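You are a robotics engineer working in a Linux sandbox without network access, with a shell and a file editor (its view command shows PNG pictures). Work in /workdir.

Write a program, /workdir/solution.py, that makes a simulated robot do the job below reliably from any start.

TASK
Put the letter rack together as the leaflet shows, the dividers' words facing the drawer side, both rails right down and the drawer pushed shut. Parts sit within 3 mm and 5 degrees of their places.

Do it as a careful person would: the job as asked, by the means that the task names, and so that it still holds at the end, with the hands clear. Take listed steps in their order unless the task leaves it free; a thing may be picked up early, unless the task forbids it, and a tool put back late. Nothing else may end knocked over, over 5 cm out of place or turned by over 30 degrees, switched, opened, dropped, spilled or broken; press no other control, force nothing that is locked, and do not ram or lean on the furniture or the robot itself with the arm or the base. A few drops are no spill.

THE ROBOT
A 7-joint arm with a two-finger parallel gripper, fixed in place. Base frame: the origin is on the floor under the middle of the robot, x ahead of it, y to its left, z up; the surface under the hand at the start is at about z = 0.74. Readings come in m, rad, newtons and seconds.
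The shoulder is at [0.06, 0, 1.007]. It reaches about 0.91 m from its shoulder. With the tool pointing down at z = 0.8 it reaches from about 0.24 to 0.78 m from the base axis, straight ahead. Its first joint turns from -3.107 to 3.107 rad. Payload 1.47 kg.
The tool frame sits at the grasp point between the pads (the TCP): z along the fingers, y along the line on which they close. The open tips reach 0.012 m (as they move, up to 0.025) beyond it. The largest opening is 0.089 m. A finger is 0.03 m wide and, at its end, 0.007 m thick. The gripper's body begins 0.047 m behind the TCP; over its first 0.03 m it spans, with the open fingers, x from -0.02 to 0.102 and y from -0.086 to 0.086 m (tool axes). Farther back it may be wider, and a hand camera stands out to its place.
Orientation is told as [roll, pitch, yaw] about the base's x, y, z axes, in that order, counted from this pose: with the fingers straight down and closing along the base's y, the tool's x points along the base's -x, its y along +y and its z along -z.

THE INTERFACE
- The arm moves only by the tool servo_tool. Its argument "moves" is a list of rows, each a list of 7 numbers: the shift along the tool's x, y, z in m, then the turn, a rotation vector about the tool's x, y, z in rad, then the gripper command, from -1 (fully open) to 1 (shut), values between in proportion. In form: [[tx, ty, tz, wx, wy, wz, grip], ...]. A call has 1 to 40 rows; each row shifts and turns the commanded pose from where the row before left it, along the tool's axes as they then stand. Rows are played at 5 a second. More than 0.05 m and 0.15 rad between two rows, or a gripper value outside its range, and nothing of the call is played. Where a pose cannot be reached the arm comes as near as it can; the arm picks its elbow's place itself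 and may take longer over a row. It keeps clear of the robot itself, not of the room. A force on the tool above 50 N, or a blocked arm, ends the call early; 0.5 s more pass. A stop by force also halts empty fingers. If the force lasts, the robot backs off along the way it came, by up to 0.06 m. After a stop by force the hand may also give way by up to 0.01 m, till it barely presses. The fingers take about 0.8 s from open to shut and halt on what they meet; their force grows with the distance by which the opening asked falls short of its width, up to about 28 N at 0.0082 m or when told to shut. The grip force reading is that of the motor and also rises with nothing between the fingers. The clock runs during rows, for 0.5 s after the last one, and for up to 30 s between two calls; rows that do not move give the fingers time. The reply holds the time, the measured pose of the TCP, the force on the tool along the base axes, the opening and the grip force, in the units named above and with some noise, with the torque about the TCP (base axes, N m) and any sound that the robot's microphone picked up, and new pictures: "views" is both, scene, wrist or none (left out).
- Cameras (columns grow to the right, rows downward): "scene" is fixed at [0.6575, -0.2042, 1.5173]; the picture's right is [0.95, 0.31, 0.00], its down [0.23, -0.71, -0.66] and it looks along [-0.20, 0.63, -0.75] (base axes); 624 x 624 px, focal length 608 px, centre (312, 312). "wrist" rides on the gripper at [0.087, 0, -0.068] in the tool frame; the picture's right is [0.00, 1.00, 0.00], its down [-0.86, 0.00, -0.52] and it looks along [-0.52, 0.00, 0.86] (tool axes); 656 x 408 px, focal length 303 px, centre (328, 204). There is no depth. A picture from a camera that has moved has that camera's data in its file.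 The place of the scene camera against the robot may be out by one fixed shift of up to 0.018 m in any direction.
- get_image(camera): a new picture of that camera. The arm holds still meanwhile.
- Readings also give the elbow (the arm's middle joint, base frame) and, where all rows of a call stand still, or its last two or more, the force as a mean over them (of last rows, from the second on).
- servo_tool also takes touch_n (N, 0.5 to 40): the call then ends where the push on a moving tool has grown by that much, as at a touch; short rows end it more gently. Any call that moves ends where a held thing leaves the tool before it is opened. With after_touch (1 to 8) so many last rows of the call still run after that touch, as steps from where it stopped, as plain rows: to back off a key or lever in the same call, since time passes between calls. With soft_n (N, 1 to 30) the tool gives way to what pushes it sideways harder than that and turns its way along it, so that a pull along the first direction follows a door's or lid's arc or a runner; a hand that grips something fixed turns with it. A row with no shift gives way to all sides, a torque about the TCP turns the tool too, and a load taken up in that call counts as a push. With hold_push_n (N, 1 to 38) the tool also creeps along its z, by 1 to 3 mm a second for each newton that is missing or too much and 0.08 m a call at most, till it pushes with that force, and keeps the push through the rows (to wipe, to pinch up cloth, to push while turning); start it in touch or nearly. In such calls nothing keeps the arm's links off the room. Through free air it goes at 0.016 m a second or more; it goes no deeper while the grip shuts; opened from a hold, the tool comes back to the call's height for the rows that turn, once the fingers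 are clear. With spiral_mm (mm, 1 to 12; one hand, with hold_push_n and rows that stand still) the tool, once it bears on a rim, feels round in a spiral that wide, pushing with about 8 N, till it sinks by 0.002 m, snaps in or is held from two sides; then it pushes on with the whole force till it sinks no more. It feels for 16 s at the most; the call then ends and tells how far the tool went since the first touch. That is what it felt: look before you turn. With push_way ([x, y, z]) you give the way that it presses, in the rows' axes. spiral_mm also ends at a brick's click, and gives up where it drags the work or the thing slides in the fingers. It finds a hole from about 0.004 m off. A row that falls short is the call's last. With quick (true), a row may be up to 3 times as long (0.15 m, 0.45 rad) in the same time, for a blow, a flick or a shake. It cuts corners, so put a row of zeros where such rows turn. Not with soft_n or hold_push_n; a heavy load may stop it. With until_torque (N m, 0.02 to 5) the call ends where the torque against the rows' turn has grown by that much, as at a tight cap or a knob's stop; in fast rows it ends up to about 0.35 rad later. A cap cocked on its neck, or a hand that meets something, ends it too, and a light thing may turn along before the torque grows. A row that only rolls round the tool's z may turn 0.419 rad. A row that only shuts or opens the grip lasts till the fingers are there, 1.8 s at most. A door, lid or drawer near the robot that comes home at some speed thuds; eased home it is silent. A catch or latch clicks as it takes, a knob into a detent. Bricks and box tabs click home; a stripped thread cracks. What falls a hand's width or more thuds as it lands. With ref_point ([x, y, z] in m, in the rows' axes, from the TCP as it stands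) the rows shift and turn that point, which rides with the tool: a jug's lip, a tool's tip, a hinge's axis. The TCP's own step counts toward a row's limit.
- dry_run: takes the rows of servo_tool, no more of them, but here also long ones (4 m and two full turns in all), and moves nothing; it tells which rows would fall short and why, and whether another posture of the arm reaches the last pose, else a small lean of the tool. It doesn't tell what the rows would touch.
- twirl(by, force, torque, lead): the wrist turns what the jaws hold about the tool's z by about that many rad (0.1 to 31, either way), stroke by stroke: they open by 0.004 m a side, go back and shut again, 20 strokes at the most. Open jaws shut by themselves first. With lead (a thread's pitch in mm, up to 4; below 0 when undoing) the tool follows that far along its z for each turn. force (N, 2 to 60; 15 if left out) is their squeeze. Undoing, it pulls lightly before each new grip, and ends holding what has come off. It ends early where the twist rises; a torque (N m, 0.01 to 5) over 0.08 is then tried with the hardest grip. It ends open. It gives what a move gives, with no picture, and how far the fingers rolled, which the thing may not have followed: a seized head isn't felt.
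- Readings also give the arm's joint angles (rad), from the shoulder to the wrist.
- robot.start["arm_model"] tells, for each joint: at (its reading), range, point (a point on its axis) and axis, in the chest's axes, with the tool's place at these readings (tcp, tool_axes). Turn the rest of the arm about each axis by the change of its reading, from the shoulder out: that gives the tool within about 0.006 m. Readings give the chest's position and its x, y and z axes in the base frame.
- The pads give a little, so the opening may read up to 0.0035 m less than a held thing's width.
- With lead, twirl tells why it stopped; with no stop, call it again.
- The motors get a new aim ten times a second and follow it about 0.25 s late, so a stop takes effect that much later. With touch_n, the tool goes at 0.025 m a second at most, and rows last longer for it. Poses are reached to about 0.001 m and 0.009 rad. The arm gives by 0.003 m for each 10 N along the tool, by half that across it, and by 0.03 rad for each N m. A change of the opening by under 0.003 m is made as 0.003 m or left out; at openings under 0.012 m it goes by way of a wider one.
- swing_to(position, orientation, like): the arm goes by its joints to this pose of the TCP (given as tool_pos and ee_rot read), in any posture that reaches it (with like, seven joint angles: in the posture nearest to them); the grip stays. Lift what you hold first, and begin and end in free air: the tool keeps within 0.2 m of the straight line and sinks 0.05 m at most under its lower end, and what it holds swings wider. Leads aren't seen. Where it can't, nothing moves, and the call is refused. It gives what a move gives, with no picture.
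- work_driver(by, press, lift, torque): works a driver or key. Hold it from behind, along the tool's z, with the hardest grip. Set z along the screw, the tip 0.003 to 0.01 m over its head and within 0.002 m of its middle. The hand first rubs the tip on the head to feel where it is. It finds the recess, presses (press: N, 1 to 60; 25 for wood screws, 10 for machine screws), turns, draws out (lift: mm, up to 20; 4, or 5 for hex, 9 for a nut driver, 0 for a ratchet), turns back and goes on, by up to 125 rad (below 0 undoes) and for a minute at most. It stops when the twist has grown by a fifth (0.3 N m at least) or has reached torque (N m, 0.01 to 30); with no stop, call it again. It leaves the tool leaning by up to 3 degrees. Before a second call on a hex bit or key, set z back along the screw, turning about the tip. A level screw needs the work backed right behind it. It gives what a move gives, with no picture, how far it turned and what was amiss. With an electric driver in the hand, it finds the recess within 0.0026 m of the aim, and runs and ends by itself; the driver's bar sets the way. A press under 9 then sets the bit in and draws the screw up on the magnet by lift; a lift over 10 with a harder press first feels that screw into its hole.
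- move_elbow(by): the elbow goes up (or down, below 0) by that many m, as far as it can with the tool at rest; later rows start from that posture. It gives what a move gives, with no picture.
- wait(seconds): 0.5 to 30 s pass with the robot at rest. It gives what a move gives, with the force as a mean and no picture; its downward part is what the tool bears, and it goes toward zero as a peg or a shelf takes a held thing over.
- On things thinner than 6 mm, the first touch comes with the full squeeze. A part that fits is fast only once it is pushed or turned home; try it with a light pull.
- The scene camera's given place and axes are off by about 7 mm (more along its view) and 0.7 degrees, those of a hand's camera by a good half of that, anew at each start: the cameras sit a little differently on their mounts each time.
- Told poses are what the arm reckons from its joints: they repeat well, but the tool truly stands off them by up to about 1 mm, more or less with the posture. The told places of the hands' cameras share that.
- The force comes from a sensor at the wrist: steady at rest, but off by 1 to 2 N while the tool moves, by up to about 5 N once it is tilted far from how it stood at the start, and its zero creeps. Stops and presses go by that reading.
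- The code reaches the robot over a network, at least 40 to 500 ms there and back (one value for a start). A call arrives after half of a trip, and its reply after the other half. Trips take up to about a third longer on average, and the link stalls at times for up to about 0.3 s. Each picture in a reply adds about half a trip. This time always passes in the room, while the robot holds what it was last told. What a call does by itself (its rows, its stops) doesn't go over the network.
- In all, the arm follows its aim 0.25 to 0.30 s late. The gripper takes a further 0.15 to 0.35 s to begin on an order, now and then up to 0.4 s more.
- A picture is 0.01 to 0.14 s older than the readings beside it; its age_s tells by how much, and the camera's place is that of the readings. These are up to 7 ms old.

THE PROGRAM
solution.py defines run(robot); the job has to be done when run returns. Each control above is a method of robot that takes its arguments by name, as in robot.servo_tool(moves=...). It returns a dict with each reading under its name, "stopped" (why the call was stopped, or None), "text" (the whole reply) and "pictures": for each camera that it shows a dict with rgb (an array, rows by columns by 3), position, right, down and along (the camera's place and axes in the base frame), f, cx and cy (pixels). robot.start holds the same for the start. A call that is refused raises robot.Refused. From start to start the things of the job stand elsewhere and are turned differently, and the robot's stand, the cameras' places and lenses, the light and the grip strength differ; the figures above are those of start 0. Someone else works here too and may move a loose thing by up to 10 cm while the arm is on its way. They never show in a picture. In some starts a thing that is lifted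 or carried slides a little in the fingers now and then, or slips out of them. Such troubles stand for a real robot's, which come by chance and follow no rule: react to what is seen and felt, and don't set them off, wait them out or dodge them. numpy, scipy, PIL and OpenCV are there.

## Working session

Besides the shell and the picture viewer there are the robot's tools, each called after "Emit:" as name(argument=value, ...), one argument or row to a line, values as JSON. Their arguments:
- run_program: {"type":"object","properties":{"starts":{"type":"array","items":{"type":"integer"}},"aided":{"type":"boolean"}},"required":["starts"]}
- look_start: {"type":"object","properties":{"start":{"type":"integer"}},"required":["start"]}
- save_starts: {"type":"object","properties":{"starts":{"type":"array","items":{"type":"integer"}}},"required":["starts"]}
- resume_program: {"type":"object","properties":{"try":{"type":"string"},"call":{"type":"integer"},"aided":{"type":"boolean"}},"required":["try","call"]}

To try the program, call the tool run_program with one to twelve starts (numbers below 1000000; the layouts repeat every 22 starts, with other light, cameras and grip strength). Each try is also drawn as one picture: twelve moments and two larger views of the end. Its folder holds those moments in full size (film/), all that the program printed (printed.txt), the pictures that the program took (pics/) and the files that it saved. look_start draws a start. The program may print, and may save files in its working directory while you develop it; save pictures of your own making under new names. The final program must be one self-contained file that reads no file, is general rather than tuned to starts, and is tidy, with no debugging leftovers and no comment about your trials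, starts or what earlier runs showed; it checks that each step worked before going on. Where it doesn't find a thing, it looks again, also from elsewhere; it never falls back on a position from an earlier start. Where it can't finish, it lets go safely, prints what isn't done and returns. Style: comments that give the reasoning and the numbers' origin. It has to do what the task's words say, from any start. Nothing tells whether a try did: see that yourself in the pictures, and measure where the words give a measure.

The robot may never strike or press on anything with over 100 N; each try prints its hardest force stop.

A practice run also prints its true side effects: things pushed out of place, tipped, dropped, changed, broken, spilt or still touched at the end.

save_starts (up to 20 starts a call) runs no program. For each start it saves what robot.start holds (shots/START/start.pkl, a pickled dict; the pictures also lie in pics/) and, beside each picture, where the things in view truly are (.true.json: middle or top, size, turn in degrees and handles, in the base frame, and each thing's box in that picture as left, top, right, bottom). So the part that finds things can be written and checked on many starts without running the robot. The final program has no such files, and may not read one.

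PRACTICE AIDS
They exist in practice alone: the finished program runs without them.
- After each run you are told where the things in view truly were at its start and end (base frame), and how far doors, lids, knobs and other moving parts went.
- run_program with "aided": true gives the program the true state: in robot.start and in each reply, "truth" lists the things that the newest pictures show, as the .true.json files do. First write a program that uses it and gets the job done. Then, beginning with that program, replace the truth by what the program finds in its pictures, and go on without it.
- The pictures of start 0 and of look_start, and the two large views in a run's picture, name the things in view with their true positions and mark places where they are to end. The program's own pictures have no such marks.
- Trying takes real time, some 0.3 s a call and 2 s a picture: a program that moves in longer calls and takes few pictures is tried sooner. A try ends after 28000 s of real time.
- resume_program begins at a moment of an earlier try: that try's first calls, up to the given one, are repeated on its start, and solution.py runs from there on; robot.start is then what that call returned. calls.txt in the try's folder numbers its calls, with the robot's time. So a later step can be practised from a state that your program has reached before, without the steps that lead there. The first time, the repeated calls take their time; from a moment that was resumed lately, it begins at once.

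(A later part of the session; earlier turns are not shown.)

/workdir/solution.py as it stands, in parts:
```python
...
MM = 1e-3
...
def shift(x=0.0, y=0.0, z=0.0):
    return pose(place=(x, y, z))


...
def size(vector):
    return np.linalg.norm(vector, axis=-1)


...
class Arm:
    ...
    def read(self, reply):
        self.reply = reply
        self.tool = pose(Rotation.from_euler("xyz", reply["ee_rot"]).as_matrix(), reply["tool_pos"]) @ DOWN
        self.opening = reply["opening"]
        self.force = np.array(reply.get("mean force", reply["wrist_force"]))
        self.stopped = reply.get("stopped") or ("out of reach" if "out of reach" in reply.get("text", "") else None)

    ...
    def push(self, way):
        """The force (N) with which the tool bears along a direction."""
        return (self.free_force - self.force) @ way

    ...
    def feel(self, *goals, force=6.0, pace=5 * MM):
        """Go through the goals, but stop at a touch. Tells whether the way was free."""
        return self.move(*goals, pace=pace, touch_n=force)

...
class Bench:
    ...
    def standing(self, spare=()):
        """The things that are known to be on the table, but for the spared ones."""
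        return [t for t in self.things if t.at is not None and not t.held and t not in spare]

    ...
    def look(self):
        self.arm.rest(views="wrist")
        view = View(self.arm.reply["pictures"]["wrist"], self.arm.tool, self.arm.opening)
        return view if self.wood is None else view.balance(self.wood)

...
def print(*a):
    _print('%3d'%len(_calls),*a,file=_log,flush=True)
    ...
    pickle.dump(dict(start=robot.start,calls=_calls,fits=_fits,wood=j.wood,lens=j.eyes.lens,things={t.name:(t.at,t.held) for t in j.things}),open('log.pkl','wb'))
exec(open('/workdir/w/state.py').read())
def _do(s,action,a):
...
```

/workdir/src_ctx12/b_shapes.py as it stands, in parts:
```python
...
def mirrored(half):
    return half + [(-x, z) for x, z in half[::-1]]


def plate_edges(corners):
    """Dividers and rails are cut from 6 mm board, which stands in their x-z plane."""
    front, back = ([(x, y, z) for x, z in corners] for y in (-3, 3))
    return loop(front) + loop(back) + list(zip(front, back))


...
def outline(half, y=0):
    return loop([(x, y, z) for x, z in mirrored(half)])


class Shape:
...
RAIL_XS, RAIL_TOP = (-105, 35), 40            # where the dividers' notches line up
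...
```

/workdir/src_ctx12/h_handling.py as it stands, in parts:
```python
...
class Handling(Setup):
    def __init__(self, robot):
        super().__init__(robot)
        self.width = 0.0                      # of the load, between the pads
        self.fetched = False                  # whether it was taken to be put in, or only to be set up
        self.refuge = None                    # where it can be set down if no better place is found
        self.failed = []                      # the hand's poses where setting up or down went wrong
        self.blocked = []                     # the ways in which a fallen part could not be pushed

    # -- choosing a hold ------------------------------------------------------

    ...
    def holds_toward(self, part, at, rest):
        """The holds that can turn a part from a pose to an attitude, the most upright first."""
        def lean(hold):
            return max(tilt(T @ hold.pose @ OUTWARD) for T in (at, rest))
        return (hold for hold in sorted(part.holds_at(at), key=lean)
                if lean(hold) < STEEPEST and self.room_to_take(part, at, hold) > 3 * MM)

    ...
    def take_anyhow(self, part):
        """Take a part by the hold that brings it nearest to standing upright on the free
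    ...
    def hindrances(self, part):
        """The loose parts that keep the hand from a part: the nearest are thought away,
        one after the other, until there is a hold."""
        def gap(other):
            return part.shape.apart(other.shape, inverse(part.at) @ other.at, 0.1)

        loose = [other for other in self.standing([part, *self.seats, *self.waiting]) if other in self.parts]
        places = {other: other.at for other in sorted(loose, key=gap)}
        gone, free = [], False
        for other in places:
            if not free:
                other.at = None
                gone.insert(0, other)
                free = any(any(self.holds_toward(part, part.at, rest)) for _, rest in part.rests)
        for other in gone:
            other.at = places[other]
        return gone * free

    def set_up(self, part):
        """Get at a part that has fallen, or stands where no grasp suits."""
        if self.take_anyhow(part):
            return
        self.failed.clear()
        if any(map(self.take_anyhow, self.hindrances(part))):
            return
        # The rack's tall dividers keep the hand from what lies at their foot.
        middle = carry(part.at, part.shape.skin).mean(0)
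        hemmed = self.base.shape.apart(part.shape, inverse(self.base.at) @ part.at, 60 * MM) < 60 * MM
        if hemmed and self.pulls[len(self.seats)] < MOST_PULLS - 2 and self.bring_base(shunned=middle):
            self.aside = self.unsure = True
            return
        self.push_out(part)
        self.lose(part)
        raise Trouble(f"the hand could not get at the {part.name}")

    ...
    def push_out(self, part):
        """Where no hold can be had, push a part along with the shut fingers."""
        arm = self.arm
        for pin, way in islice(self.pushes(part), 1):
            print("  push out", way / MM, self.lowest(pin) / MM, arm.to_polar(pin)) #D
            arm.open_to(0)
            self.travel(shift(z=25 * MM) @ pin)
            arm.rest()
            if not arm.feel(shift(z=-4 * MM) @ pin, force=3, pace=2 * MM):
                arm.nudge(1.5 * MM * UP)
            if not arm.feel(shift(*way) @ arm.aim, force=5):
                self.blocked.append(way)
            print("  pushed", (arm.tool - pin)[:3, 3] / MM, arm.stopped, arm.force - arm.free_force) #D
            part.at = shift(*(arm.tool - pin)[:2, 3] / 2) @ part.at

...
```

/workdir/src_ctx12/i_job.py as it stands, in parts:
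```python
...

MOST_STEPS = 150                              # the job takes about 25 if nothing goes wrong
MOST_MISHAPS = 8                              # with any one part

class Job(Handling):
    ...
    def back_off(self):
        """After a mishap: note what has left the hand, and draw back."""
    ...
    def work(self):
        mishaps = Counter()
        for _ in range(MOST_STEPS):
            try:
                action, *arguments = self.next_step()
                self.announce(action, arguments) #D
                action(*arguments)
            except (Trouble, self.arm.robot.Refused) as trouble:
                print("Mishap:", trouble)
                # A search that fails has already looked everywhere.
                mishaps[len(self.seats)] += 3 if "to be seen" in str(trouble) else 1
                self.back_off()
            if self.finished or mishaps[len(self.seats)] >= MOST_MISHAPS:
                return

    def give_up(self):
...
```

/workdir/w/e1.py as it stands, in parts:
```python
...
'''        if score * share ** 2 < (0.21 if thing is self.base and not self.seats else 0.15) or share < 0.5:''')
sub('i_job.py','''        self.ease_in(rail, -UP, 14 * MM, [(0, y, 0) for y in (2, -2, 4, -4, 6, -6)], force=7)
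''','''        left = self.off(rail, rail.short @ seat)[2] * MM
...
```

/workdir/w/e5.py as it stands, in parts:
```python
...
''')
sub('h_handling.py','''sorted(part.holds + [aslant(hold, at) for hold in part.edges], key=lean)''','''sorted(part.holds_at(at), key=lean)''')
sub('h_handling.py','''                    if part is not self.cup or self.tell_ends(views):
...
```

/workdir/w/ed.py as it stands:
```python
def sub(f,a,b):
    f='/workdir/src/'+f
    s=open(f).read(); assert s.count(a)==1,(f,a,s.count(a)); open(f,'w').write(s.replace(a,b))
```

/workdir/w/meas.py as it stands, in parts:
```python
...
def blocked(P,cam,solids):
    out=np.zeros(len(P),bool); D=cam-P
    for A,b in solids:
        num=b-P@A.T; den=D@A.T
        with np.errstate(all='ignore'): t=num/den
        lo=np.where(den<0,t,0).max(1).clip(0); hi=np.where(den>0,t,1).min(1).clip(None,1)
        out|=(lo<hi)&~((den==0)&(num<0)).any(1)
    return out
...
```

```bash
cd /workdir && cat src/a_geom.py src/b_shapes.py
```

```text
from collections import Counter, namedtuple
from contextlib import suppress
from functools import cache
from itertools import groupby, islice, product, takewhile

import cv2
import numpy as np
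from scipy import fft, ndimage
from scipy.optimize import least_squares
from scipy.spatial import ConvexHull, cKDTree
from scipy.spatial.transform import Rotation

MM = 1e-3
DEG = np.pi / 180
UP = np.array([0, 0, 1.0])
UNITS = np.array([MM, MM, MM, DEG, DEG, DEG])


# ----------------------------------------------------------------------------
# Poses are 4 x 4 matrices, so that they chain from left to right with "@".
# ----------------------------------------------------------------------------

def pose(axes=np.eye(3), place=(0, 0, 0)):
    T = np.eye(4)
    T[:3, :3], T[:3, 3] = axes, place
    return T


def shift(x=0.0, y=0.0, z=0.0):
    return pose(place=(x, y, z))


def turn(x=0.0, y=0.0, z=0.0):
    return pose(Rotation.from_rotvec([x, y, z]).as_matrix())


def step(six):
    """The pose of a shift (three numbers) and a rotation vector (three more)."""
    return shift(*six[:3]) @ turn(*six[3:6])


def between(A, B):
    """The six numbers that lead from pose A to pose B, along A's axes."""
    D = inverse(A) @ B
    return np.r_[D[:3, 3], Rotation.from_matrix(D[:3, :3]).as_rotvec()]


def unlike(A, B):
    """How much two poses differ, with a turn counted as the way of a point 0.1 m off."""
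    return abs((A - B) * [0.1, 0.1, 0.1, 1]).max()


def blend(A, B, share):
    return A @ step(share * between(A, B))


def inverse(T):
    return pose(T[:3, :3].T, -T[:3, :3].T @ T[:3, 3])


def carry(T, points):
    return np.asarray(points, float) @ T[:3, :3].T + T[:3, 3]


def heading(T):
    return np.arctan2(T[1, 0], T[0, 0])


def tilt(T):
    return np.arctan2(size(T[:2, 2]), T[2, 2])


def levelled(T, z):
    """The upright pose at height z that has the same place and heading."""
    return shift(*T[:2, 3], z) @ turn(z=heading(T))


def flat(points):
    """Places on the table are complex numbers, x + iy, so that a product turns them."""
    return points[..., 0] + 1j * points[..., 1]


def wrap(angle):
    return (angle + np.pi) % (2 * np.pi) - np.pi


def size(vector):
    return np.linalg.norm(vector, axis=-1)


class Solid:
    """A convex body, kept as the planes round its corners."""

    def __init__(self, corners):
        self.corners = np.array(corners, float) * MM
        planes = np.unique(ConvexHull(self.corners).equations.round(7), axis=0)
        self.normals, self.offsets = planes[:, :3], -planes[:, 3]

    def gap(self, points):
        """How far each point is outside, at least (below 0: inside)."""
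        return (points @ self.normals.T - self.offsets).max(-1)

    def hides(self, points, eye, grow):
        """Whether the lines of sight from the points to the eye run through the body."""
        room = self.offsets + grow - points @ self.normals.T
        rate = (eye - points) @ self.normals.T
        at = room / np.where(np.abs(rate) < 1e-12, 1e-12, rate)
        return np.where(rate <= -1e-12, at, 0).max(1) < np.where(rate > -1e-12, at, 1).min(1).clip(max=1)

    def skin(self):
        """Points spread over the surface; on bulky bodies they lie farther apart."""
        low, high = self.corners.min(0), self.corners.max(0)
        spacing = max(8 * MM, (high - low).min() / 5)
        lines = [np.linspace(a, b, int(np.ceil((b - a) / spacing)) + 1) for a, b in zip(low, high)]
        grid = np.stack(np.meshgrid(*lines), -1).reshape(-1, 3)
        gap = self.gap(grid)
        return np.vstack([grid[(gap < 0.1 * MM) & (gap > -0.7 * spacing)], self.corners])


# ----------------------------------------------------------------------------
# The parts' shapes. Lengths here are in mm, measured by fitting these outlines
# to close pictures. Each origin is under the part's middle, with z up.
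# ----------------------------------------------------------------------------

def box(xs, ys, zs):
    return Solid([(x, y, z) for x in xs for y in ys for z in zs])


def loop(corners):
    return list(zip(corners, corners[1:] + corners[:1]))


def oblong(xs, ys, z):
    return loop([(xs[0], ys[0], z), (xs[1], ys[0], z), (xs[1], ys[1], z), (xs[0], ys[1], z)])


def ring(x, y, z, radius):
    return loop([(x + radius * np.cos(a), y + radius * np.sin(a), z)
                 for a in np.arange(36) * 10 * DEG])


def block_edges(xs, ys, zs):
    posts = [((x, y, zs[0]), (x, y, zs[1])) for x in xs for y in ys]
    return oblong(xs, ys, zs[0]) + oblong(xs, ys, zs[1]) + posts


def mirrored(half):
    return half + [(-x, z) for x, z in half[::-1]]


def plate_edges(corners):
    """Dividers and rails are cut from 6 mm board, which stands in their x-z plane."""
    front, back = ([(x, y, z) for x, z in corners] for y in (-3, 3))
    return loop(front) + loop(back) + list(zip(front, back))


def plate(corners):
    return Solid([(x, y, z) for x, z in corners for y in (-3, 3)])


def along(edges, spacing):
    """Points (m) along edges (mm), with each one's direction and its edge's number."""
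    points, ways, numbers = [], [], []
    for number, (a, b) in enumerate(np.array(edges, float)):
        count = max(1, round(size(b - a) / spacing) - 1)
        points += [a + (b - a) * (k + 1) / (count + 1) for k in range(count)]
        ways += [(b - a) / size(b - a)] * count
        numbers += [number] * count
    return np.array(points) * MM, np.array(ways), np.array(numbers)


def edge_cue(edges):
    """Level edges to search for. A direction is kept doubled, as a line has no sense."""
    points, ways, _ = along(edges, 3)
    return "edge", points, (ways[:, 0] + 1j * ways[:, 1]) ** 2


def colour_cue(colour, lines, weight=1.0):
    """Level lines that should (weight above 0) or should not show a colour."""
    points = along(lines, 3)[0]
    return colour, points, np.full(len(points), weight)


def outline(half, y=0):
    return loop([(x, y, z) for x, z in mirrored(half)])


class Shape:
    def __init__(self, edges, solids, cues=(), span=2 * np.pi, paint=None, halo=(), spacing=1.5):
        self.points, self.ways, self.numbers = along(edges, spacing)
        self.solids = solids
        self.cues = cues                      # what to search for while it stands upright
        self.span = span                      # the turn after which it looks the same
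        # Dots that have a colour from whichever side they are seen, and dots round a board that have not.
        self.paint = {colour: along(lines, 9)[0] for colour, lines in (paint or {}).items()}
        self.halo = along(halo, 14)[0] if halo else None
        self.skin = np.vstack([solid.skin() for solid in solids])
        self.bounds = box(*np.column_stack([self.skin.min(0), self.skin.max(0)]) / MM)

    def say(self, index):
        """Weights for some edge points. Those of one edge err alike, so together they count as two at most."""
        numbers = self.numbers[index]
        return 2 / (2 + np.bincount(numbers, minlength=1)[numbers])

    def gap(self, points, limit):
        """The least distance of the points from the shape, if that is under limit."""
        points = points[self.bounds.gap(points) < limit]
        return min(solid.gap(points).min(initial=limit) for solid in self.solids)

    def apart(self, other, place, limit):
        """The same for another shape that has a pose in this one's frame."""
        return other.gap(carry(inverse(place), self.skin), self.gap(carry(place, other.skin), limit))


BASE_X, BASE_Y, BASE_TOP = 120, 65, 42        # the drawer side is at -y
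SLOT_X, SLOT_YS, TAB = -35, (45, 15, -15, -45), 12
RECESS_X, RECESS_Y, RECESS_R, RECESS_DEPTH = 85.6, 20, 25.6, 7
MOUTH_XS, MOUTH_ZS = (59.9, 111.5), (7.5, 30.5)
RAIL_XS, RAIL_TOP = (-105, 35), 40            # where the dividers' notches line up
DRAWER_FACE, DRAWER_BACK = -31, 49            # the drawer's box, from its front plate on
CUP_R, CUP_TOP = 24, 75
TRAY_X, TRAY_Y, TRAY_TOP, TRAY_FLOOR = 100, 120, 13.5, 6

# The leaflet's steps 2 to 5 go from the tallest divider, at the back, to the lowest.
DIVIDER_TOPS = {"blue": 134, "green": 114, "yellow": 94, "red": 74}


def base_shape():
    top = oblong((-BASE_X, BASE_X), (-BASE_Y, BASE_Y), BASE_TOP)
    marks = ring(RECESS_X, RECESS_Y, BASE_TOP, RECESS_R)
    for y in SLOT_YS:
        marks += oblong((SLOT_X - 40.5, SLOT_X + 40.5), (y - 3.35, y + 3.35), BASE_TOP)
    mouth = loop([(MOUTH_XS[i], -BASE_Y, MOUTH_ZS[k]) for i, k in ((0, 0), (1, 0), (1, 1), (0, 1))])
    extent = (-BASE_X, BASE_X), (-BASE_Y, BASE_Y), (0, BASE_TOP)
    return Shape(block_edges(*extent) + marks + mouth, [box(*extent)],
                 [edge_cue(top + marks)], spacing=2.5)


def divider_shape(colour, top):
    crown = [(46, top - 12), (42.5, top - 3.5), (34, top)]
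    notch = [(74.8, 40), (73.6, 38), (73.6, 26), (66.4, 26), (66.4, 38), (65.2, 40)]
    ear = [(82, TAB), (82, 40), *notch, (46, 40)]
    solids = [plate(mirrored([(46, TAB)] + crown)), box((-40, 40), (-3, 3), (0, TAB)),
              box((-82, 82), (-3, 3), (TAB, 26)), box((-66.4, 66.4), (-3, 3), (26, 40)),
              box((73.6, 82), (-3, 3), (26, 40)), box((-82, -73.6), (-3, 3), (26, 40))]
    cues = [colour_cue(colour, [((-x, 0, z), (x, 0, z))])
            for x, z in ((40, top - 2), (44, (top + 40) / 2), (80, 22))]
    cues += [colour_cue(colour, [((-40, y, top), (40, y, top)) for y in (-8, 8)], -0.5),
             colour_cue(colour, [((x, 0, top - 14), (1.3 * x, 0, top - 14)) for x in (-49, 49)], -2)]
    inside = [(37, 3), (37, 15), (80, 15), (80, 23), (62, 23), (62, 37), (43, 37), (43, top - 10), (34, top - 3)]
    return Shape(plate_edges(mirrored([(40, 0), (40, TAB)] + ear + crown)), solids, cues, np.pi,
                 {colour: outline(inside)}, outline([(46, -6), (88, 6), (88, 46), (52, 46), (52, top + 6)]))


def rail_shape():
    half = []
    for x in (15, 45):
        half += [(x - 5.1, 0), (x - 3.6, 2), (x - 3.6, 14.4), (x + 3.6, 14.4), (x + 3.6, 2), (x + 5.1, 0)]
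    crown = [(68, RAIL_TOP - 8), (60, RAIL_TOP)]
    teeth = (-68, -48.6), (-41.4, -18.6), (-11.4, 11.4), (18.6, 41.4), (48.6, 68)
    solids = [plate(mirrored([(68, 14.4)] + crown))] + [box(xs, (-3, 3), (0, 14.4)) for xs in teeth]
    cues = [colour_cue("brown", [((-x, 0, z), (x, 0, z))]) for x, z in ((60, 37), (66, 27), (66, 17))]
    cues += [colour_cue("brown", [((-60, y, RAIL_TOP), (60, y, RAIL_TOP)) for y in (-8, 8)], -0.5),
             colour_cue("brown", [((x, 0, 28), (1.2 * x, 0, 28)) for x in (-71, 71)], -2)]
    inside = [(9, 3), (22, 3), (38, 3), (51, 3), (66, 3), (66, 17), (66, 31), (59, 37)]
    return Shape(plate_edges(mirrored(half + [(68, 0)] + crown)), solids, cues, np.pi,
                 {"brown": outline(inside), "edge": outline([(68, 0)] + crown)}, outline([(74, -6), (74, RAIL_TOP + 6)]))


def drawer_shape():
    ys = DRAWER_FACE, DRAWER_BACK
    front = (-29, 29), (DRAWER_FACE - 5, DRAWER_FACE), (0, 26)
    inside = (-22, 22), (DRAWER_FACE + 3, DRAWER_BACK - 4.7), (3.7, 22)
    edges = block_edges((-25, 25), ys, (0, 22)) + block_edges(*front) + block_edges(*inside)
    solids = [box(*front), box((-25, -22), ys, (0, 22)), box((22, 25), ys, (0, 22)),
              box((-25, 25), (inside[1][1], ys[1]), (0, 22)), box((-25, 25), (ys[0], inside[1][0]), (0, 22)),
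              box((-25, 25), ys, (0, 3.7)), box((-7, 7), (-49, front[1][0]), (6, 20))]
    cues = [edge_cue(oblong((-23.5, 23.5), (ys[0], ys[1] - 2), 22)), edge_cue(oblong(*front[:2], 26)),
            colour_cue("brown", [((-28, DRAWER_FACE - 3, 22), (28, DRAWER_FACE - 3, 22))]),
            colour_cue("yellow", [((-3, -44, 14), (3, -44, 14))], 4)]
    paint = {"brown": outline([(27, 2), (27, 24)], DRAWER_FACE - 4), "yellow": [((-1, -46, 13), (1, -46, 13))],
             "edge": oblong((-24, 24), (ys[0], ys[1] - 1), 22)}
    return Shape(edges, solids, cues, paint=paint, halo=outline([(35, -6), (35, 32)], DRAWER_FACE - 3))


def cup_shape():
    rim, foot = ring(0, 0, CUP_TOP, CUP_R), ring(0, 0, 0, CUP_R)
    inner = ring(0, 0, CUP_TOP, CUP_R - 3)
    cues = [edge_cue(rim + inner), colour_cue("white", oblong((-10, 10), (-10, 10), 25))]
    flanks = [(a, b) for (a, _), (b, _) in zip(foot, rim)]

    def lengthwise(*ys):
        return [((0, y, 0), (0, y, CUP_TOP)) for y in ys]

    paint = {"white": lengthwise(-20, -7, 7, 20),
             "edge": lengthwise(-CUP_R, CUP_R) + rim[::2] + foot[:9:2] + foot[-9::2]}
    return Shape(rim + inner + foot + flanks, [Solid([a for a, _ in rim[::2] + foot[::2]])], cues, 0,
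                 paint, lengthwise(-CUP_R - 5, CUP_R + 5))


def tray_shape(rails=()):
    """rails gives the x at which rails stand in it, each between four small blocks."""
    xs, ys = np.array([-TRAY_X, TRAY_X]), np.array([-TRAY_Y, TRAY_Y])
    wall = np.array([5.5, -5.5])
    edges = block_edges(xs, ys, (0, TRAY_TOP)) + block_edges(xs + wall, ys + wall, (TRAY_FLOOR, TRAY_TOP))
    solids = [box(xs, ys, (0, TRAY_FLOOR))]
    solids += [box(pair, ys, (0, TRAY_TOP)) for pair in zip(xs, xs + wall)]
    solids += [box(xs, pair, (0, TRAY_TOP)) for pair in zip(ys, ys + wall)]
    solids += [box((x + 3.5 * side, x + 9.5 * side), ends, (TRAY_FLOOR, TRAY_FLOOR + 12))
               for x in rails for side in (1, -1) for ends in ((-83, -67), (37, 53))]
    cues = [edge_cue(oblong(xs + 0.7 * wall, ys + 0.7 * wall, 10)),
            colour_cue("pale", oblong(xs + 3 * wall, ys + 3 * wall, TRAY_FLOOR), 0.3),
            colour_cue("pale", oblong(xs - wall, ys - wall, TRAY_FLOOR), -0.3)]
    return Shape(edges, solids, cues, np.pi, spacing=5)


@cache
def hand_shape(opening_mm):
    """The gripper in the tool frame. The fingers swing, so the tips draw back as they open."""
    gap = opening_mm / 2
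    tip = tip_length(opening_mm * MM) / MM
    # The wrist's housing stands 76 + 45 mm off the tool's axis, to any side.
    wrist = [(x, y, z) for (x, y, _), _ in ring(0, 0, 0, 121)[::3] for z in (-290, -200)]
    solids = [Solid(wrist), box((-45, 45), (-50, 50), (-200, -130)),
              box((-30, 30), (-50, 50), (-130, -45)),            # body
              box((-53, -28), (-17, 17), (-120, -70)),           # plug
              box((30, 115), (-45, 45), (-100, -55))]            # camera and its bracket
    for side in (-1, 1):
        def slab(*corners):
            return Solid([(x, side * y, z) for x in (-15, 15) for y, z in corners])
        solids += [slab((gap, tip), (gap + 6.5, tip), (gap, tip - 16), (gap + 6.5, tip - 16)),
                   slab((gap, tip - 16), (gap + 14, tip - 16), (gap, tip - 48), (gap + 16, tip - 48)),
                   slab((gap, tip - 48), (gap + 16, tip - 48), (gap + 45, tip - 70), (gap + 45, -75), (gap, -75))]
    return Shape([], solids)


def tip_length(opening):
    """How far the tips reach beyond the TCP: 12 to 25 mm, on links 55 mm long."""
    return np.sqrt(0.055 ** 2 - (opening / 2 - 0.009) ** 2) - 0.030


class Thing:
    """A part or tray. Its pose is in the base frame, or in the tool's while it is held."""

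    def __init__(self, name, shape):
        self.name, self.shape = name, shape
        self.riders = {}                      # the parts that are in it, with their poses on it
        self.at = None                        # None while it has to be looked for ...
        self.last = None                      # ... round this point
        self.held = False

    @property
    def at(self):
        return self._at

    @at.setter
    def at(self, T):
        self._at = T
        for part, seat in self.riders.items():
            part.at = None if T is None else T @ seat

    def place(self, tool):
        return tool @ self.at if self.held else self.at

    def like(self, other):
        """Of the poses in which it looks the same, the one turned most like other."""
        span = self.shape.span or 1e-6
        return self.at @ turn(z=span * round(wrap(heading(other) - heading(self.at)) / span))
```

```bash
cd /workdir && cat src/c_vision.py
```

```text
# ----------------------------------------------------------------------------
# Seeing: a coarse search over the table, then a fit of the shapes' edges.
# ----------------------------------------------------------------------------

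# Colours as limits on log(R/G), log(B/G) and log(G), all relative to the table's wood,
# which takes out the light and the camera's cast. A row (a, b, g, c) asks that
# a log(R/G) + b log(B/G) + g log(G) > c; each limit lies midway to the nearest other colour.
COLOURS = {"blue": [(0, 1, 0, 0.45), (-1, 0, 0, 0.2), (0, 0, -1, -0.35)],
           "green": [(-1, 0, 0, 0.22), (-1, -1, 0, 0.2)],
           "yellow": [(0, -1, 0, 0.27), (-1, 0, 0, -0.25)],
           "red": [(1, 0, 0, 0.32)],
           "brown": [(2, 1.3, -0.1, 0.16), (1, 0, 0, -0.15), (-1, 0, -0.1, -0.29), (0, 0, -0.5, -0.05)],
           "white": [(0, 1, 0, 0.13), (-1, 0, 0, 0.05), (0, 0, 1, 0.1)],
           "pale": [(-2, 0, 0, 0.07), (1, 0, 0, -0.35), (0, -1, 0, -0.22)],
           "wood": [(1, 0, 0, -0.15), (-1, 0, 0, -0.17), (0, 1, 0, -0.25), (-1, -1, 0, -0.12), (0, 0, 1, -1.0)]}

GAMMA = 2.2                                   # light against a picture's grey values
CELL = 3 * MM                                 # the search's grid

# How far a pose may be from what is expected: along x, y, z, then about x, y, z.
ROUGH = np.array([10 * MM] * 3 + [1 * DEG, 1 * DEG, 5 * DEG])                  # before calibrating
STANDING = np.array([10 * MM, 10 * MM, 0.5 * MM, 0.15 * DEG, 0.15 * DEG, 5 * DEG])
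UPRIGHT = np.array([10 * MM, 10 * MM, 1 * MM, 1.5 * DEG, 0.3 * DEG, 5 * DEG])      # a plate with play
ANYHOW = np.array([10 * MM] * 3 + [10 * DEG] * 3)
AGAIN = np.array([2 * MM, 2 * MM, 0.5 * MM, 0.15 * DEG, 0.15 * DEG, 0.5 * DEG])    # from another posture
SEATED = np.array([3 * MM, 3 * MM, 3 * MM, 2 * DEG, 2 * DEG, 2 * DEG])
HELD = np.array([1 * MM, 0.5 * MM, 0.2 * MM, 0.5 * DEG, 0.15 * DEG, 0.5 * DEG])  # the pads close along y
SLID = np.array([2 * MM, 0.5 * MM, 3 * MM, 0.5 * DEG, 2 * DEG, 0.5 * DEG])
FIXED = np.full(6, 1e-7)
MOUNT = np.array([4 * MM] * 3 + [0.5 * DEG] * 3 + [0.006])    # the camera on the hand; focal length
TRUST = 10.0                                  # per px squared: an edge is found to 0.2 or 0.3 px
JITTER = np.array([0.3 * MM] * 3 + [0.06 * DEG] * 3)          # a told pose against the true one


class View:
    """A picture of the wrist camera, with the hand's pose and opening at that time."""

    def __init__(self, picture, tool, opening):
        self.raw = picture["rgb"].astype(np.float32)
        self.focal = picture["f"]
        self.centre = np.array([picture["cx"], picture["cy"]]) - 0.5     # as an array index
        self.tool = tool
        self.hand = hand_shape(round(opening / MM)).solids[-6:]
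        self.jitter = np.zeros(6)
        self.light = self.rgb = None

    def balance(self, wood):
        """Scale the colours so that the table's wood is 1. A lens blurs light, not grey
        values, so edges are sought in the light; else bright things would seem larger."""
        self.light = cv2.GaussianBlur(((self.raw + 1) / np.float32(wood)) ** GAMMA, (0, 0), 0.6)
        self.rgb = self.light ** (1 / GAMMA)
        return self

    def tints(self):
        logs = np.log(cv2.GaussianBlur(self.rgb, (0, 0), 0.7))
        return np.dstack([logs[..., 0] - logs[..., 1], logs[..., 2] - logs[..., 1], logs[..., 1]])

    def colour(self, name):
        """From 0 to 1: how surely each pixel has this colour, or lies on an "edge"."""
        if name == "edge":
            steep = np.hypot(*np.gradient(self.tints()[..., 2]))
            return np.clip(cv2.dilate(steep, np.ones((3, 3))) / 0.08 - 0.3, 0, 1)
        limits = np.float32(COLOURS[name])
        return np.clip((self.tints() @ limits[:, :3].T - limits[:, 3]).min(-1) / 0.1 + 0.5, 0, 1)

    def contains(self, pixels, border=4):
        return ((pixels > border) & (pixels < np.array(self.raw.shape[1::-1]) - 1 - border)).all(-1)


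def sample(image, pixels, how=cv2.INTER_LINEAR):
    """The image's values at an array of pixel places, which has two or three axes."""
    grid = np.float32(pixels if pixels.ndim == 3 else pixels[:, None])
    values = cv2.remap(image, grid[..., 0], grid[..., 1], how, borderMode=cv2.BORDER_REPLICATE)
    return values if pixels.ndim == 3 else values[:, 0]


def nearest_edges(image, pixels, normals, window):
    """Along each normal: the distance (px) to the likeliest colour step, and its contrast."""
    reach = np.arange(-window - 1.5, window + 1.6, 0.5)
    line = pixels[:, None] + reach[:, None] * normals[:, None]
    beside = (normals[:, ::-1] * [-1, 1])[:, None]
    profile = sum(sample(image, line + k * beside, cv2.INTER_CUBIC) for k in (-1, 0, 1)) / 3
    slope, reach = size(profile[:, 2:] - profile[:, :-2]), reach[1:-1]
    peaks = (slope[:, 1:-1] >= slope[:, 2:]) & (slope[:, 1:-1] > slope[:, :-2])
    brightness = np.maximum(profile[:, 2:-2].mean(-1), 0.03)
    contrast = peaks * slope[:, 1:-1] / (GAMMA * brightness ** (1 - 1 / GAMMA))     # in grey values
    merit = np.sqrt(contrast) * np.exp(-0.5 * (reach[1:-1] / window) ** 2)
    rows, best = np.arange(len(pixels)), merit.argmax(1) + 1
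    left, top, right = (slope[rows, best + k] for k in (-1, 0, 1))
    offset = reach[best] + 0.25 * (left - right) / np.minimum(left - 2 * top + right, -1e-6)
    return offset, contrast[rows, best - 1]


def spread_out(scores, places, handicap):
    """An order by score, less a handicap for each better one in the same 50 mm square.
    That keeps one false patch from drawing a whole search to itself."""
    squares = np.round(flat(places) / 0.05)
    ranks = np.zeros(len(scores))
    for square in np.unique(squares):
        ranks[squares == square] = np.argsort(np.argsort(-scores[squares == square]))
    return np.argsort(handicap * ranks - scores)


class Eyes:
    def __init__(self, picture, tool):
        # The camera's place is always reckoned from the tool's: its own told place wanders
        # against that by a millimetre or two, which would move what the hand holds.
        axes = np.column_stack([picture["right"], picture["down"], picture["along"]])
        self.lens = inverse(tool) @ pose(Rotation.from_matrix(axes).as_matrix(), picture["position"])
        self.mount = np.zeros(7)              # the error of that, see MOUNT
        self.things = []                      # all that may hide something

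    def camera(self, view):
        return view.tool @ self.lens @ step(self.mount[:6] + view.jitter)

    def project(self, view, points):
        """Pixel places of points in the base frame, and the points in the camera's frame."""
        local = carry(inverse(self.camera(view)), points)
        focal = view.focal * (1 + self.mount[6])
        return focal * local[..., :2] / np.maximum(local[..., 2:], 1 * MM) + view.centre, local

    def in_sight(self, view, points, things):
        """Which points are in the picture and behind neither the fingers nor the things."""
        seen = view.contains(self.project(view, points)[0])
        eye = self.camera(view)[:3, 3]
        # A thing shrinks a little so as not to hide its own edges; the fingers grow,
        # so that their edges are not taken for a part's.
        bodies = [(view.tool, view.hand, 1.5 * MM)]
        bodies += [(t.place(view.tool), t.shape.solids, -0.15 * MM) for t in things if t.at is not None]
        for place, solids, grow in bodies:
            back = inverse(place)
            local, local_eye = carry(back, points), carry(back, eye)
            for solid in solids:
                seen[seen] = ~solid.hides(local[seen], local_eye, grow)
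        return seen

    def plan_view(self, views, cue, grid):
        """A cue's strength over a level grid of points, as the views' mean."""
        total, count = 0, 0
        for view in views:
            pixels = self.project(view, grid)[0]
            coarse = grid[::4, ::4]
            seen = self.in_sight(view, coarse.reshape(-1, 3), []).reshape(coarse.shape[:2])
            seen = np.kron(seen, np.ones((4, 4), np.float32))[:grid.shape[0], :grid.shape[1]]
            if cue == "edge":
                plan = sample(view.rgb, pixels)
                gx, gy = (cv2.Sobel(plan, -1, *order) / 8 for order in ((0, 1), (1, 0)))
                across = ((gx + 1j * gy) ** 2).sum(-1)
                # Clear edges count alike, whatever their contrast; wood grain stays under 0.04.
                strength = -across / (np.abs(across) + 0.06 ** 2)
            else:
                # Where another divider is in the way, the picture says nothing either way.
                own = view.colour(cue)
                other = sum(view.colour(name) for name in DIVIDER_TOPS if name != cue)
                strength = sample(np.clip(2 * own + other * (cue in DIVIDER_TOPS), 0, 2) - 1, pixels)
            total, count = total + strength * seen, count + seen
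        mean = ndimage.gaussian_filter(total / np.maximum(count, 1), 1.2)
        return mean[::2, ::2].astype(np.complex64)

    def search(self, shape, views, middle, reach, count):
        """The likeliest poses of an upright shape with its foot at middle's height."""
        extent = max(size(points[:, :2]).max() for _, points, _ in shape.cues)
        cells = fft.next_fast_len(int(2 * (reach + extent) / CELL))
        line = (np.arange(2 * cells) - cells) * CELL / 2
        level = np.stack(np.meshgrid(line, line, [0.0], indexing="ij"), -1)[:, :, 0] + middle
        spectra = [fft.fft2(self.plan_view(views, cue, level + [0, 0, points[0, 2]]))
                   for cue, points, _ in shape.cues]
        yaws = np.arange(0, shape.span + 1e-6, CELL / extent)
        best, best_yaw = np.full((cells, cells), -np.inf), np.zeros((cells, cells))
        for yaw in yaws:
            overlap = 0
            for spectrum, (cue, points, weights) in zip(spectra, shape.cues):
                index = np.round(carry(turn(z=yaw), points)[:, :2] / CELL).astype(int)
                pattern = np.zeros((cells, cells), np.complex64)
                np.add.at(pattern, tuple(index.T), weights * (np.exp(2j * yaw) if cue == "edge" else 1))
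                overlap = overlap + spectrum * fft.fft2(pattern).conj()
            score = fft.ifft2(overlap).real
            best_yaw[score > best] = yaw
            best = np.maximum(best, score)
        level = level[::2, ::2]
        peaks = (best == ndimage.maximum_filter(best, 7)) & (size(level - middle) < reach)
        order = np.argsort(-best[peaks])[:count]
        best /= sum(np.abs(weights).sum() for _, _, weights in shape.cues)
        return [(shift(*level[peaks][k]) @ turn(z=best_yaw[peaks][k]), best[peaks][k]) for k in order]

    def evidence(self, view, colour):
        """For each pixel: 1 if it has the colour and no known part accounts for that, 0 if
        it tells nothing, as a gleam, a finger or a known thing may be in the way, else -1."""
        image = np.maximum(2 * view.colour(colour), view.colour("white") * (colour != "edge")) - 1
        bodies = [(view.tool, view.hand, True)]
        bodies += [(t.place(view.tool), t.shape.solids, colour in ("edge", *list(t.shape.paint)[:1]))
                   for t in self.things if t.at is not None and "tray" not in t.name]
        covered = np.zeros((2, *image.shape), np.uint8)
        for place, solids, blind in bodies:
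            for solid in solids:
                pixels, local = self.project(view, carry(place, solid.corners))
                if local[:, 2].min() > 10 * MM:
                    cv2.fillConvexPoly(covered[int(blind)], cv2.convexHull(np.int32(pixels.round())), 1)
        hidden, blind = (cv2.dilate(layer, np.ones((3, 3))) for layer in covered)
        return np.pad((np.maximum(image, hidden - 1.0) * (1 - blind))[8:-8, 8:-8], 8).astype(np.float32)

    def hunt(self, shape, views, masks, grid, sunk, count):
        """The likeliest poses of a part that lies anyhow among the grid's points. Many
        random poses are tried, and the best climb on until their dots show their colour.
        The masks tell which pixels of each view may count for a pose, and sunk tells
        how deep points lie in something solid."""
        random = np.random.default_rng(0)
        main = next(iter(shape.paint))
        middle = shape.paint[main].mean(0)
        sharp = [{colour: np.minimum(self.evidence(view, colour), mask) for colour in shape.paint}
                 for view, mask in zip(views, masks)]

        def dots(axes, places, own):
            return (own - middle) @ axes.transpose(0, 2, 1) + places[:, None]

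        def score(axes, places, blur):
            total = -sunk(dots(axes, places, shape.paint[main])).max(1).clip(0) / (20 * MM)
            for view, images in zip(views, sharp):
                if shape.span == 0:
                    # A round thing turns its x to each camera, so that its outline is at its sides.
                    side = np.cross(axes[..., 2], self.camera(view)[:3, 3] - places)
                    side /= size(side)[:, None]
                    axes = np.stack([np.cross(side, axes[..., 2]), side, axes[..., 2]], -1)

                def shown(colour, own):
                    image = cv2.GaussianBlur(images[colour], (0, 0), blur)
                    return sample(image, self.project(view, dots(axes, places, own))[0])

                # Without the halo any pose would do that lies within the coloured patch.
                total += (np.mean([shown(*entry).mean(1) for entry in shape.paint.items()], 0)
                          - 0.6 * shown(main, shape.halo).clip(0).mean(1)) / len(views)
            return total

        votes = [sample(images[main], self.project(view, grid)[0]) for view, images in zip(views, sharp)]
        odds = (np.mean(votes, 0).ravel() - 0.2).clip(0) ** 3
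        if odds.sum() == 0:
            return []
        places = random.choice(grid.reshape(-1, 3), 30000, p=odds / odds.sum(dtype=float))
        axes = Rotation.random(len(places), random).as_matrix()
        scores = score(axes, places, 3)
        for spread, climbers in zip(np.geomspace(1, 0.05, 24), np.geomspace(400, 60, 24).astype(int)):
            best = spread_out(scores, places, 0.002)[:climbers].repeat(16)
            steps = random.normal(size=(len(best), 6)) * spread * (np.arange(len(best)) % 16 > 0)[:, None]
            axes = Rotation.from_rotvec(12 * DEG * steps[:, 3:]).as_matrix() @ axes[best]
            places = places[best] + 8 * MM * steps[:, :3]
            scores = score(axes, places, 1 + 2 * spread)
            best = scores.reshape(-1, 16).argmax(1) + 16 * np.arange(climbers)
            axes, places, scores = axes[best], places[best], scores[best]
        points = dots(axes, places, shape.points)
        kept = []
        for k in np.argsort(-scores):
            if all(cKDTree(points[other]).query(points[k])[0].max() > 6 * MM for other in kept):
                kept.append(k)
        kept = np.array(kept)[spread_out(scores[kept], places[kept], 0.02)]
        # Colour hardly tells a rail's top from its foot, nor a cup's: the edges have to.
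        return [(pose(axes[k], places[k]) @ turn(y=flip) @ shift(*-middle), scores[k])
                for k in kept[:count] for flip in (0, np.pi)]

    def match(self, view, thing, others, window):
        """The thing's edge points that the view shows: their numbers, their normals in the
        picture, and the distances and contrasts of the colour steps found there."""
        shape, place = thing.shape, thing.place(view.tool)
        points = carry(place, shape.points)
        seen = self.in_sight(view, points, others)
        if shape.span == 0:
            # A round thing's upright lines show only where the line of sight grazes it.
            sight = (carry(inverse(place), self.camera(view)[:3, 3]) - shape.points)[:, :2]
            facing = (sight * shape.points[:, :2]).sum(1) / size(sight) / size(shape.points[:, :2])
            seen &= (shape.ways[:, 2] == 0) | (np.abs(facing) < np.sin(5 * DEG))
        index = np.flatnonzero(seen)
        if len(index) == 0:
            return index, np.zeros((0, 2)), np.zeros(0), np.zeros(0)
        pixels = self.project(view, points[index])[0]
        ways = self.project(view, carry(place, shape.points + shape.ways * 0.1 * MM)[index])[0] - pixels
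        ways /= size(ways)[:, None] + 1e-12
        normals = ways[:, ::-1] * [-1, 1]
        # Edges less than 3 px apart blur into one another and would pull each other.
        a, b = cKDTree(pixels).query_pairs(4.0, output_type="ndarray").T
        apart = np.abs(((pixels[a] - pixels[b]) * normals[a]).sum(1))
        clash = (apart > 0.7) & (apart < 3) & (np.abs((ways[a] * ways[b]).sum(1)) > 0.8)
        keep = np.ones(len(index), bool)
        keep[a[clash]] = keep[b[clash]] = False
        if not keep.any():
            return index[keep], normals[keep], np.zeros(0), np.zeros(0)
        return (index[keep], normals[keep]) + nearest_edges(view.light, pixels[keep], normals[keep], window)

    def fit(self, loose, views, windows=(5, 3, 2, 1.5), calibrate=False):
        """Move things so that their edges lie on the pictures'. loose maps each thing to
        its leeway. With calibrate the camera's mount is found as well. Gives, for each
        thing, the share of its visible edge points that then lie on a clear edge."""
        things = list(loose)
        others = things + [t for t in self.things if t not in loose]
        bodies = [(k, thing, body, seat) for k, thing in enumerate(things)
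                  for body, seat in [(thing, np.eye(4)), *thing.riders.items()]]
        starts = [t.at for t in things]
        mount_at = 6 * len(things)
        # With one view the told pose's error cannot be told from the things' poses.
        leeway = np.concatenate([*loose.values(), MOUNT if calibrate else np.full(7, 1e-7),
                                 *[JITTER if len(views) > 1 else FIXED] * len(views)])
        expected = np.r_[np.zeros(mount_at), self.mount * (not calibrate), np.zeros(6 * len(views))]
        state = np.r_[np.zeros(mount_at), self.mount, np.zeros(6 * len(views))]

        def adopt():
            for k, thing in enumerate(things):
                thing.at = starts[k] @ step(state[6 * k:])
            self.mount = state[mount_at:mount_at + 7].copy()
            for k, view in enumerate(views):
                view.jitter = state[mount_at + 7 + 6 * k:][:6].copy()

        adopt()
        for window in windows:
            slopes, misses, weights = [np.zeros((0, len(state)))], [np.zeros(0)], [np.zeros(0)]
            for v, view in enumerate(views):
                for k, thing, body, seat in bodies:
                    index, normals, miss, contrast = self.match(view, body, others, window)
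                    own, place = carry(seat, body.shape.points[index]), thing.place(view.tool)
                    pixels, local = self.project(view, carry(place, own))
                    # How many pixels the point moves along its normal for each m in camera axes.
                    outward = ((pixels - view.centre) * normals).sum(1)
                    rate = np.column_stack([view.focal * normals, -outward]) / local[:, 2:]
                    own_rate = rate @ self.camera(view)[:3, :3].T @ place[:3, :3]
                    by_camera = -np.hstack([rate, np.cross(local, rate)])
                    slope = np.zeros((len(index), len(state)))
                    slope[:, 6 * k:6 * k + 6] = np.hstack([own_rate, np.cross(own, own_rate)])
                    slope[:, mount_at:mount_at + 7] = np.column_stack([by_camera, outward])
                    slope[:, mount_at + 7 + 6 * v:][:, :6] = by_camera * (not thing.held)
                    slopes.append(slope * leeway)
                    misses.append(miss)
                    weights.append(np.clip((contrast - 0.03) / 0.12, 0, 1) * body.shape.say(index))
            slopes, misses, weights = map(np.concatenate, (slopes, misses, weights))
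            change = np.zeros(len(state))
            for scale in (window / 2, window / 3, window / 4, window / 5, window / 5):
                # Cauchy weights, narrowing, so that shadows and grain lose their say.
                trust = TRUST * weights / (1 + ((misses - slopes @ change) / scale) ** 2) ** 2
                change = np.linalg.solve((slopes.T * trust) @ slopes + np.eye(len(state)),
                                         slopes.T @ (trust * misses) + (expected - state) / leeway)
            state = state + change * leeway
            adopt()
        shares = [self.agreement(thing, views, others) for thing in things]
        for view in views:
            view.jitter = np.zeros(6)
        return shares

    def agreement(self, thing, views, others):
        """The share of a thing's visible edge points that lie on a clear edge."""
        good, count = 0, 10
        for view in views:
            for body in (thing, *thing.riders):
                index, _, miss, contrast = self.match(view, body, others, 1.5)
                # From close by, the shapes' own errors of up to 0.8 mm count for more than the edges'.
                depth = self.project(view, carry(body.place(view.tool), body.shape.points[index]))[1][:, 2]
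                near = np.abs(miss) < np.clip(0.8 * MM * view.focal / depth, 0.7, 1.6)
                good, count = good + (near & (contrast > 0.05)).sum(), count + len(index)
        return good / count


PITCH = 5 * MM                                # the grid of the table's map


class Floor:
    """A map of the table's top, less the leaflet and whatever else lies there."""

    def __init__(self, eyes, views, middle):
        self.eyes = eyes
        line = np.arange(-0.65, 0.65, PITCH)
        self.points = np.stack(np.meshgrid(line, line, [0.0], indexing="ij"), -1)[:, :, 0] + middle
        votes = np.zeros(self.points.shape[:2])
        for view in views:
            seen = eyes.in_sight(view, self.points.reshape(-1, 3), eyes.things).reshape(votes.shape)
            votes += seen * (sample(view.colour("wood"), eyes.project(view, self.points)[0]) - 0.5)
        under = self.under([(t.at, t.shape) for t in eyes.things if t.at is not None])
        # Things hide a strip round their feet, and shadows leave small gaps.
        self.top = ndimage.binary_closing((votes > 0) | ndimage.binary_dilation(under, iterations=4), iterations=3)

    def under(self, bodies):
        """The cells that lie under the bodies, which are poses with shapes."""
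        cells = np.zeros(self.points.shape[:2], np.uint8)
        for place, shape in bodies:
            corners = (carry(place, shape.bounds.corners) - self.points[0, 0])[:, 1::-1] / PITCH
            cv2.fillConvexPoly(cells, cv2.convexHull(np.int32(corners.round())), 1)
        return cells > 0

    def bears(self, place):
        """Whether a place is on the top."""
        cell = (place - flat(self.points[0, 0])) / PITCH
        return ndimage.map_coordinates(self.top, [[cell.real], [cell.imag]], order=0)[0]

    def room(self, bodies):
        """A function that tells how far places are from the bodies and from the top's edges."""
        free = self.top & ~self.under(bodies)
        distance = PITCH * (ndimage.distance_transform_edt(free) - ndimage.distance_transform_edt(~free))

        def at(places):
            cells = (places - flat(self.points[0, 0])) / PITCH
            return ndimage.map_coordinates(distance, [cells.real, cells.imag], order=1, mode="nearest")
        return at

    def mask(self, view):
        """The pixels that have the top behind them; the room's floor is as brown as a rail."""
        corner = inverse(self.eyes.camera(view)) @ shift(*self.points[0, 0])
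        lens = np.array([[view.focal, 0, view.centre[0]], [0, view.focal, view.centre[1]], [0, 0, 1]])
        return cv2.warpPerspective(np.float32(self.top), lens @ corner[:3, [1, 0, 3]] * [PITCH, PITCH, 1],
                                   view.raw.shape[1::-1])

    def space(self, middle, reach):
        """Points over the top round middle, up to the height of a divider on its end."""
        near = self.points[self.top & (size((self.points - middle)[..., :2]) < reach)]
        return near[::1 + len(near) // 10000, None] + np.arange(1, 160, 6)[:, None] * MM * UP
```

```bash
cd /workdir && tail -3 runs/047_start31/calls.txt | cut -c1-200; cat > w/e6.py <<'EOF'
import sys; sys.path.insert(0,'/workdir/w')
from ed import sub
sub('h_handling.py','''        self.blocked = []                     # the ways in which a fallen part could not be pushed
''','''        self.blocked = []                     # the ways in which a fallen part could not be pushed
        self.cleared = set()                  # pairs of a fallen part and one that was moved out of its way
''')
sub('h_handling.py','''        loose = [other for other in self.standing([part, *self.seats, *self.waiting]) if other in self.parts]
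        places = {other: other.at for other in sorted(loose, key=gap)}
        gone, free = [], False
        for other in places:
            if not free:
                other.at = None
                gone.insert(0, other)
                free = any(any(self.holds_toward(part, part.at, rest)) for _, rest in part.rests)
        for other in gone:
            other.at = places[other]
        return gone * free
''','''        def free():
            return any(any(self.holds_toward(part, part.at, rest)) for _, rest in part.rests)

        loose = [other for other in self.standing([part, *self.seats, *self.waiting])
                 if other in self.parts and (part, other) not in self.cleared]
        places, gone = {other: other.at for other in sorted(loose, key=gap)}, []
        for other in takewhile(lambda _: not free(), places):
            other.at = None
            gone.insert(0, other)
        helps = free()
        for other in gone:
            other.at = places[other]
        return gone if helps else []
''')
sub('h_handling.py','''        if any(map(self.take_anyhow, self.hindrances(part))):
            return
''','''        for other in self.hindrances(part):
            if self.take_anyhow(other):
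                return self.cleared.add((part, other))
''')
sub('h_handling.py','''            if not arm.feel(shift(*way) @ arm.aim, force=5):
                self.blocked.append(way)
''','''            # A loose part slides at a few tenths of a newton. If it catches on a tray, that
            # comes along at 3 N, so the force is read after every 20 mm.
            count = int(np.ceil(size(way) / (20 * MM)))
            if not all(arm.feel(shift(*way / count) @ arm.aim, force=5) and arm.push(way / size(way)) < 1.5
                       for _ in range(count)):
                self.blocked.append(way)
''')
sub('i_job.py','''MOST_STEPS = 150                              # the job takes about 25 if nothing goes wrong
''','''MOST_TIME = 3000                              # s; the job takes about 800 if nothing goes wrong
''')
sub('i_job.py','''        for _ in range(MOST_STEPS):
            try:''','''        while not self.finished and self.arm.reply["t"] < MOST_TIME and mishaps[len(self.seats)] < MOST_MISHAPS:
            try:''')
sub('i_job.py','''                self.back_off()
            if self.finished or mishaps[len(self.seats)] >= MOST_MISHAPS:
                return
''','''                self.back_off()
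''')
EOF
python w/e6.py && python build.py final && awk 'length>120{print FILENAME": "FNR": "length}' solution.py; python -m pyflakes solution.py 2>&1 | head; grep -n "wrap(\|cKDTree\|suppress\|groupby\|Counter\|namedtuple" solution.py | wc -l; head -12 solution.py
```

```text
1511 4385.2 s dry_run
1512 4389.1 s servo_tool
1513 4390.3 s servo_tool
solution.py: 267: 121
python3.13: No module named pyflakes
13
from collections import Counter, namedtuple
from contextlib import suppress
from functools import cache
from itertools import groupby, islice, product, takewhile

import cv2
import numpy as np
from scipy import fft, ndimage
from scipy.optimize import least_squares
from scipy.spatial import ConvexHull, cKDTree
from scipy.spatial.transform import Rotation
```

```bash
cd /workdir && tail -3 runs/047_start31/dev.txt | cut -c1-200; tail -3 runs/047_start31/printed.txt | cut -c1-300; for r in 038 040; do for d in runs/${r}_start*; do tail -1 $d/dev.txt; done; done | awk '{print $3,$5,$7,$8}' | sort -n -k3 | tail -6
cat > w/e7.py <<'EOF'
import sys; sys.path.insert(0,'/workdir/w')
from ed import sub
s=open('/workdir/src/a_geom.py').read()
open('/workdir/src/a_geom.py','w').write('''"""Puts the letter rack together as its leaflet shows.

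The wrist camera finds every part by fitting its outline to the pictures. The base is drawn
within easy reach; then the four dividers (tallest at the back, words toward the drawer side),
the two rails, the drawer and the pen cup go in, each guided by touch and checked by a look.
The next step always follows from what is known of the bench, so a part that was moved, has
slid in the fingers or has fallen is simply looked for, set up and fetched again.
"""

'''+s)
sub('b_shapes.py','''    return Shape(plate_edges(mirrored(half + [(68, 0)] + crown)), solids, cues, np.pi,
                 {"brown": outline(inside), "edge": outline([(68, 0)] + crown)}, outline([(74, -6), (74, RAIL_TOP + 6)]))
''','''    paint = {"brown": outline(inside), "edge": outline([(68, 0)] + crown)}
    return Shape(plate_edges(mirrored(half + [(68, 0)] + crown)), solids, cues, np.pi,
                 paint, outline([(74, -6), (74, RAIL_TOP + 6)]))
''')
EOF
python w/e7.py; python build.py final; cat > w/unused.py <<'EOF'
import ast,collections
src=open('/workdir/solution.py').read(); t=ast.parse(src)
loads=collections.Counter()
for n in ast.walk(t):
    if isinstance(n,ast.Name) and isinstance(n.ctx,ast.Load): loads[n.id]+=1
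    if isinstance(n,ast.Attribute) and isinstance(n.ctx,ast.Load): loads[n.attr]+=1
for n in ast.walk(t):
    if isinstance(n,(ast.FunctionDef,ast.ClassDef)) and not loads[n.name] and not n.name.startswith('__'): print('unused def',n.name)
    if isinstance(n,ast.Attribute) and isinstance(n.ctx,ast.Store) and not loads[n.attr]: print('unused attr',n.attr,n.lineno)
    if isinstance(n,(ast.Import,ast.ImportFrom)):
        for a in n.names:
            if not loads[a.asname or a.name]: print('unused import',a.name)
    if isinstance(n,ast.FunctionDef):
        l={m.id for m in ast.walk(n) if isinstance(m,ast.Name) and isinstance(m.ctx,ast.Load)}
        for m in ast.walk(n):
            if isinstance(m,ast.Name) and isinstance(m.ctx,ast.Store) and m.id not in l and m.id!='_': print('unused local',n.name,m.id,m.lineno)
            if isinstance(m,ast.arg) and m.arg not in l and m.arg not in('self','_'): print('unused arg',n.name,m.arg)
for n in t.body:
    if isinstance(n,ast.Assign):
        for m in ast.walk(n):
            if isinstance(m,ast.Name) and isinstance(m.ctx,ast.Store) and not loads[m.id]: print('unused global',m.id)
EOF
python w/unused.py; awk 'length>120{print FNR": "length}' solution.py; grep -n "print\|open(" solution.py; wc -l solution.py
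```

```text
1513     measure pen cup 0.81 (1: 0.81) [ 0.236 -0.051  0.031  0.005 -0.016 -0.422]
1513     measure fittings tray 0.90 (1: 0.90) [ 0.247  0.207 -0.048  0.004  0.016  0.107]
1513 STEP fetch first rail t 4390.3
1069 66 929 FINISHED
1043 61 949 FINISHED
1031 68 966 FINISHED
1096 80 1054 FINISHED
1589 239 1461 unfinished
2228 283 2316 unfinished
2343:                print("Mishap:", trouble)
2360:        print("Not done:", "not seen in place: " + ", ".join(missing) if missing else "the last check")
2367 solution.py
```

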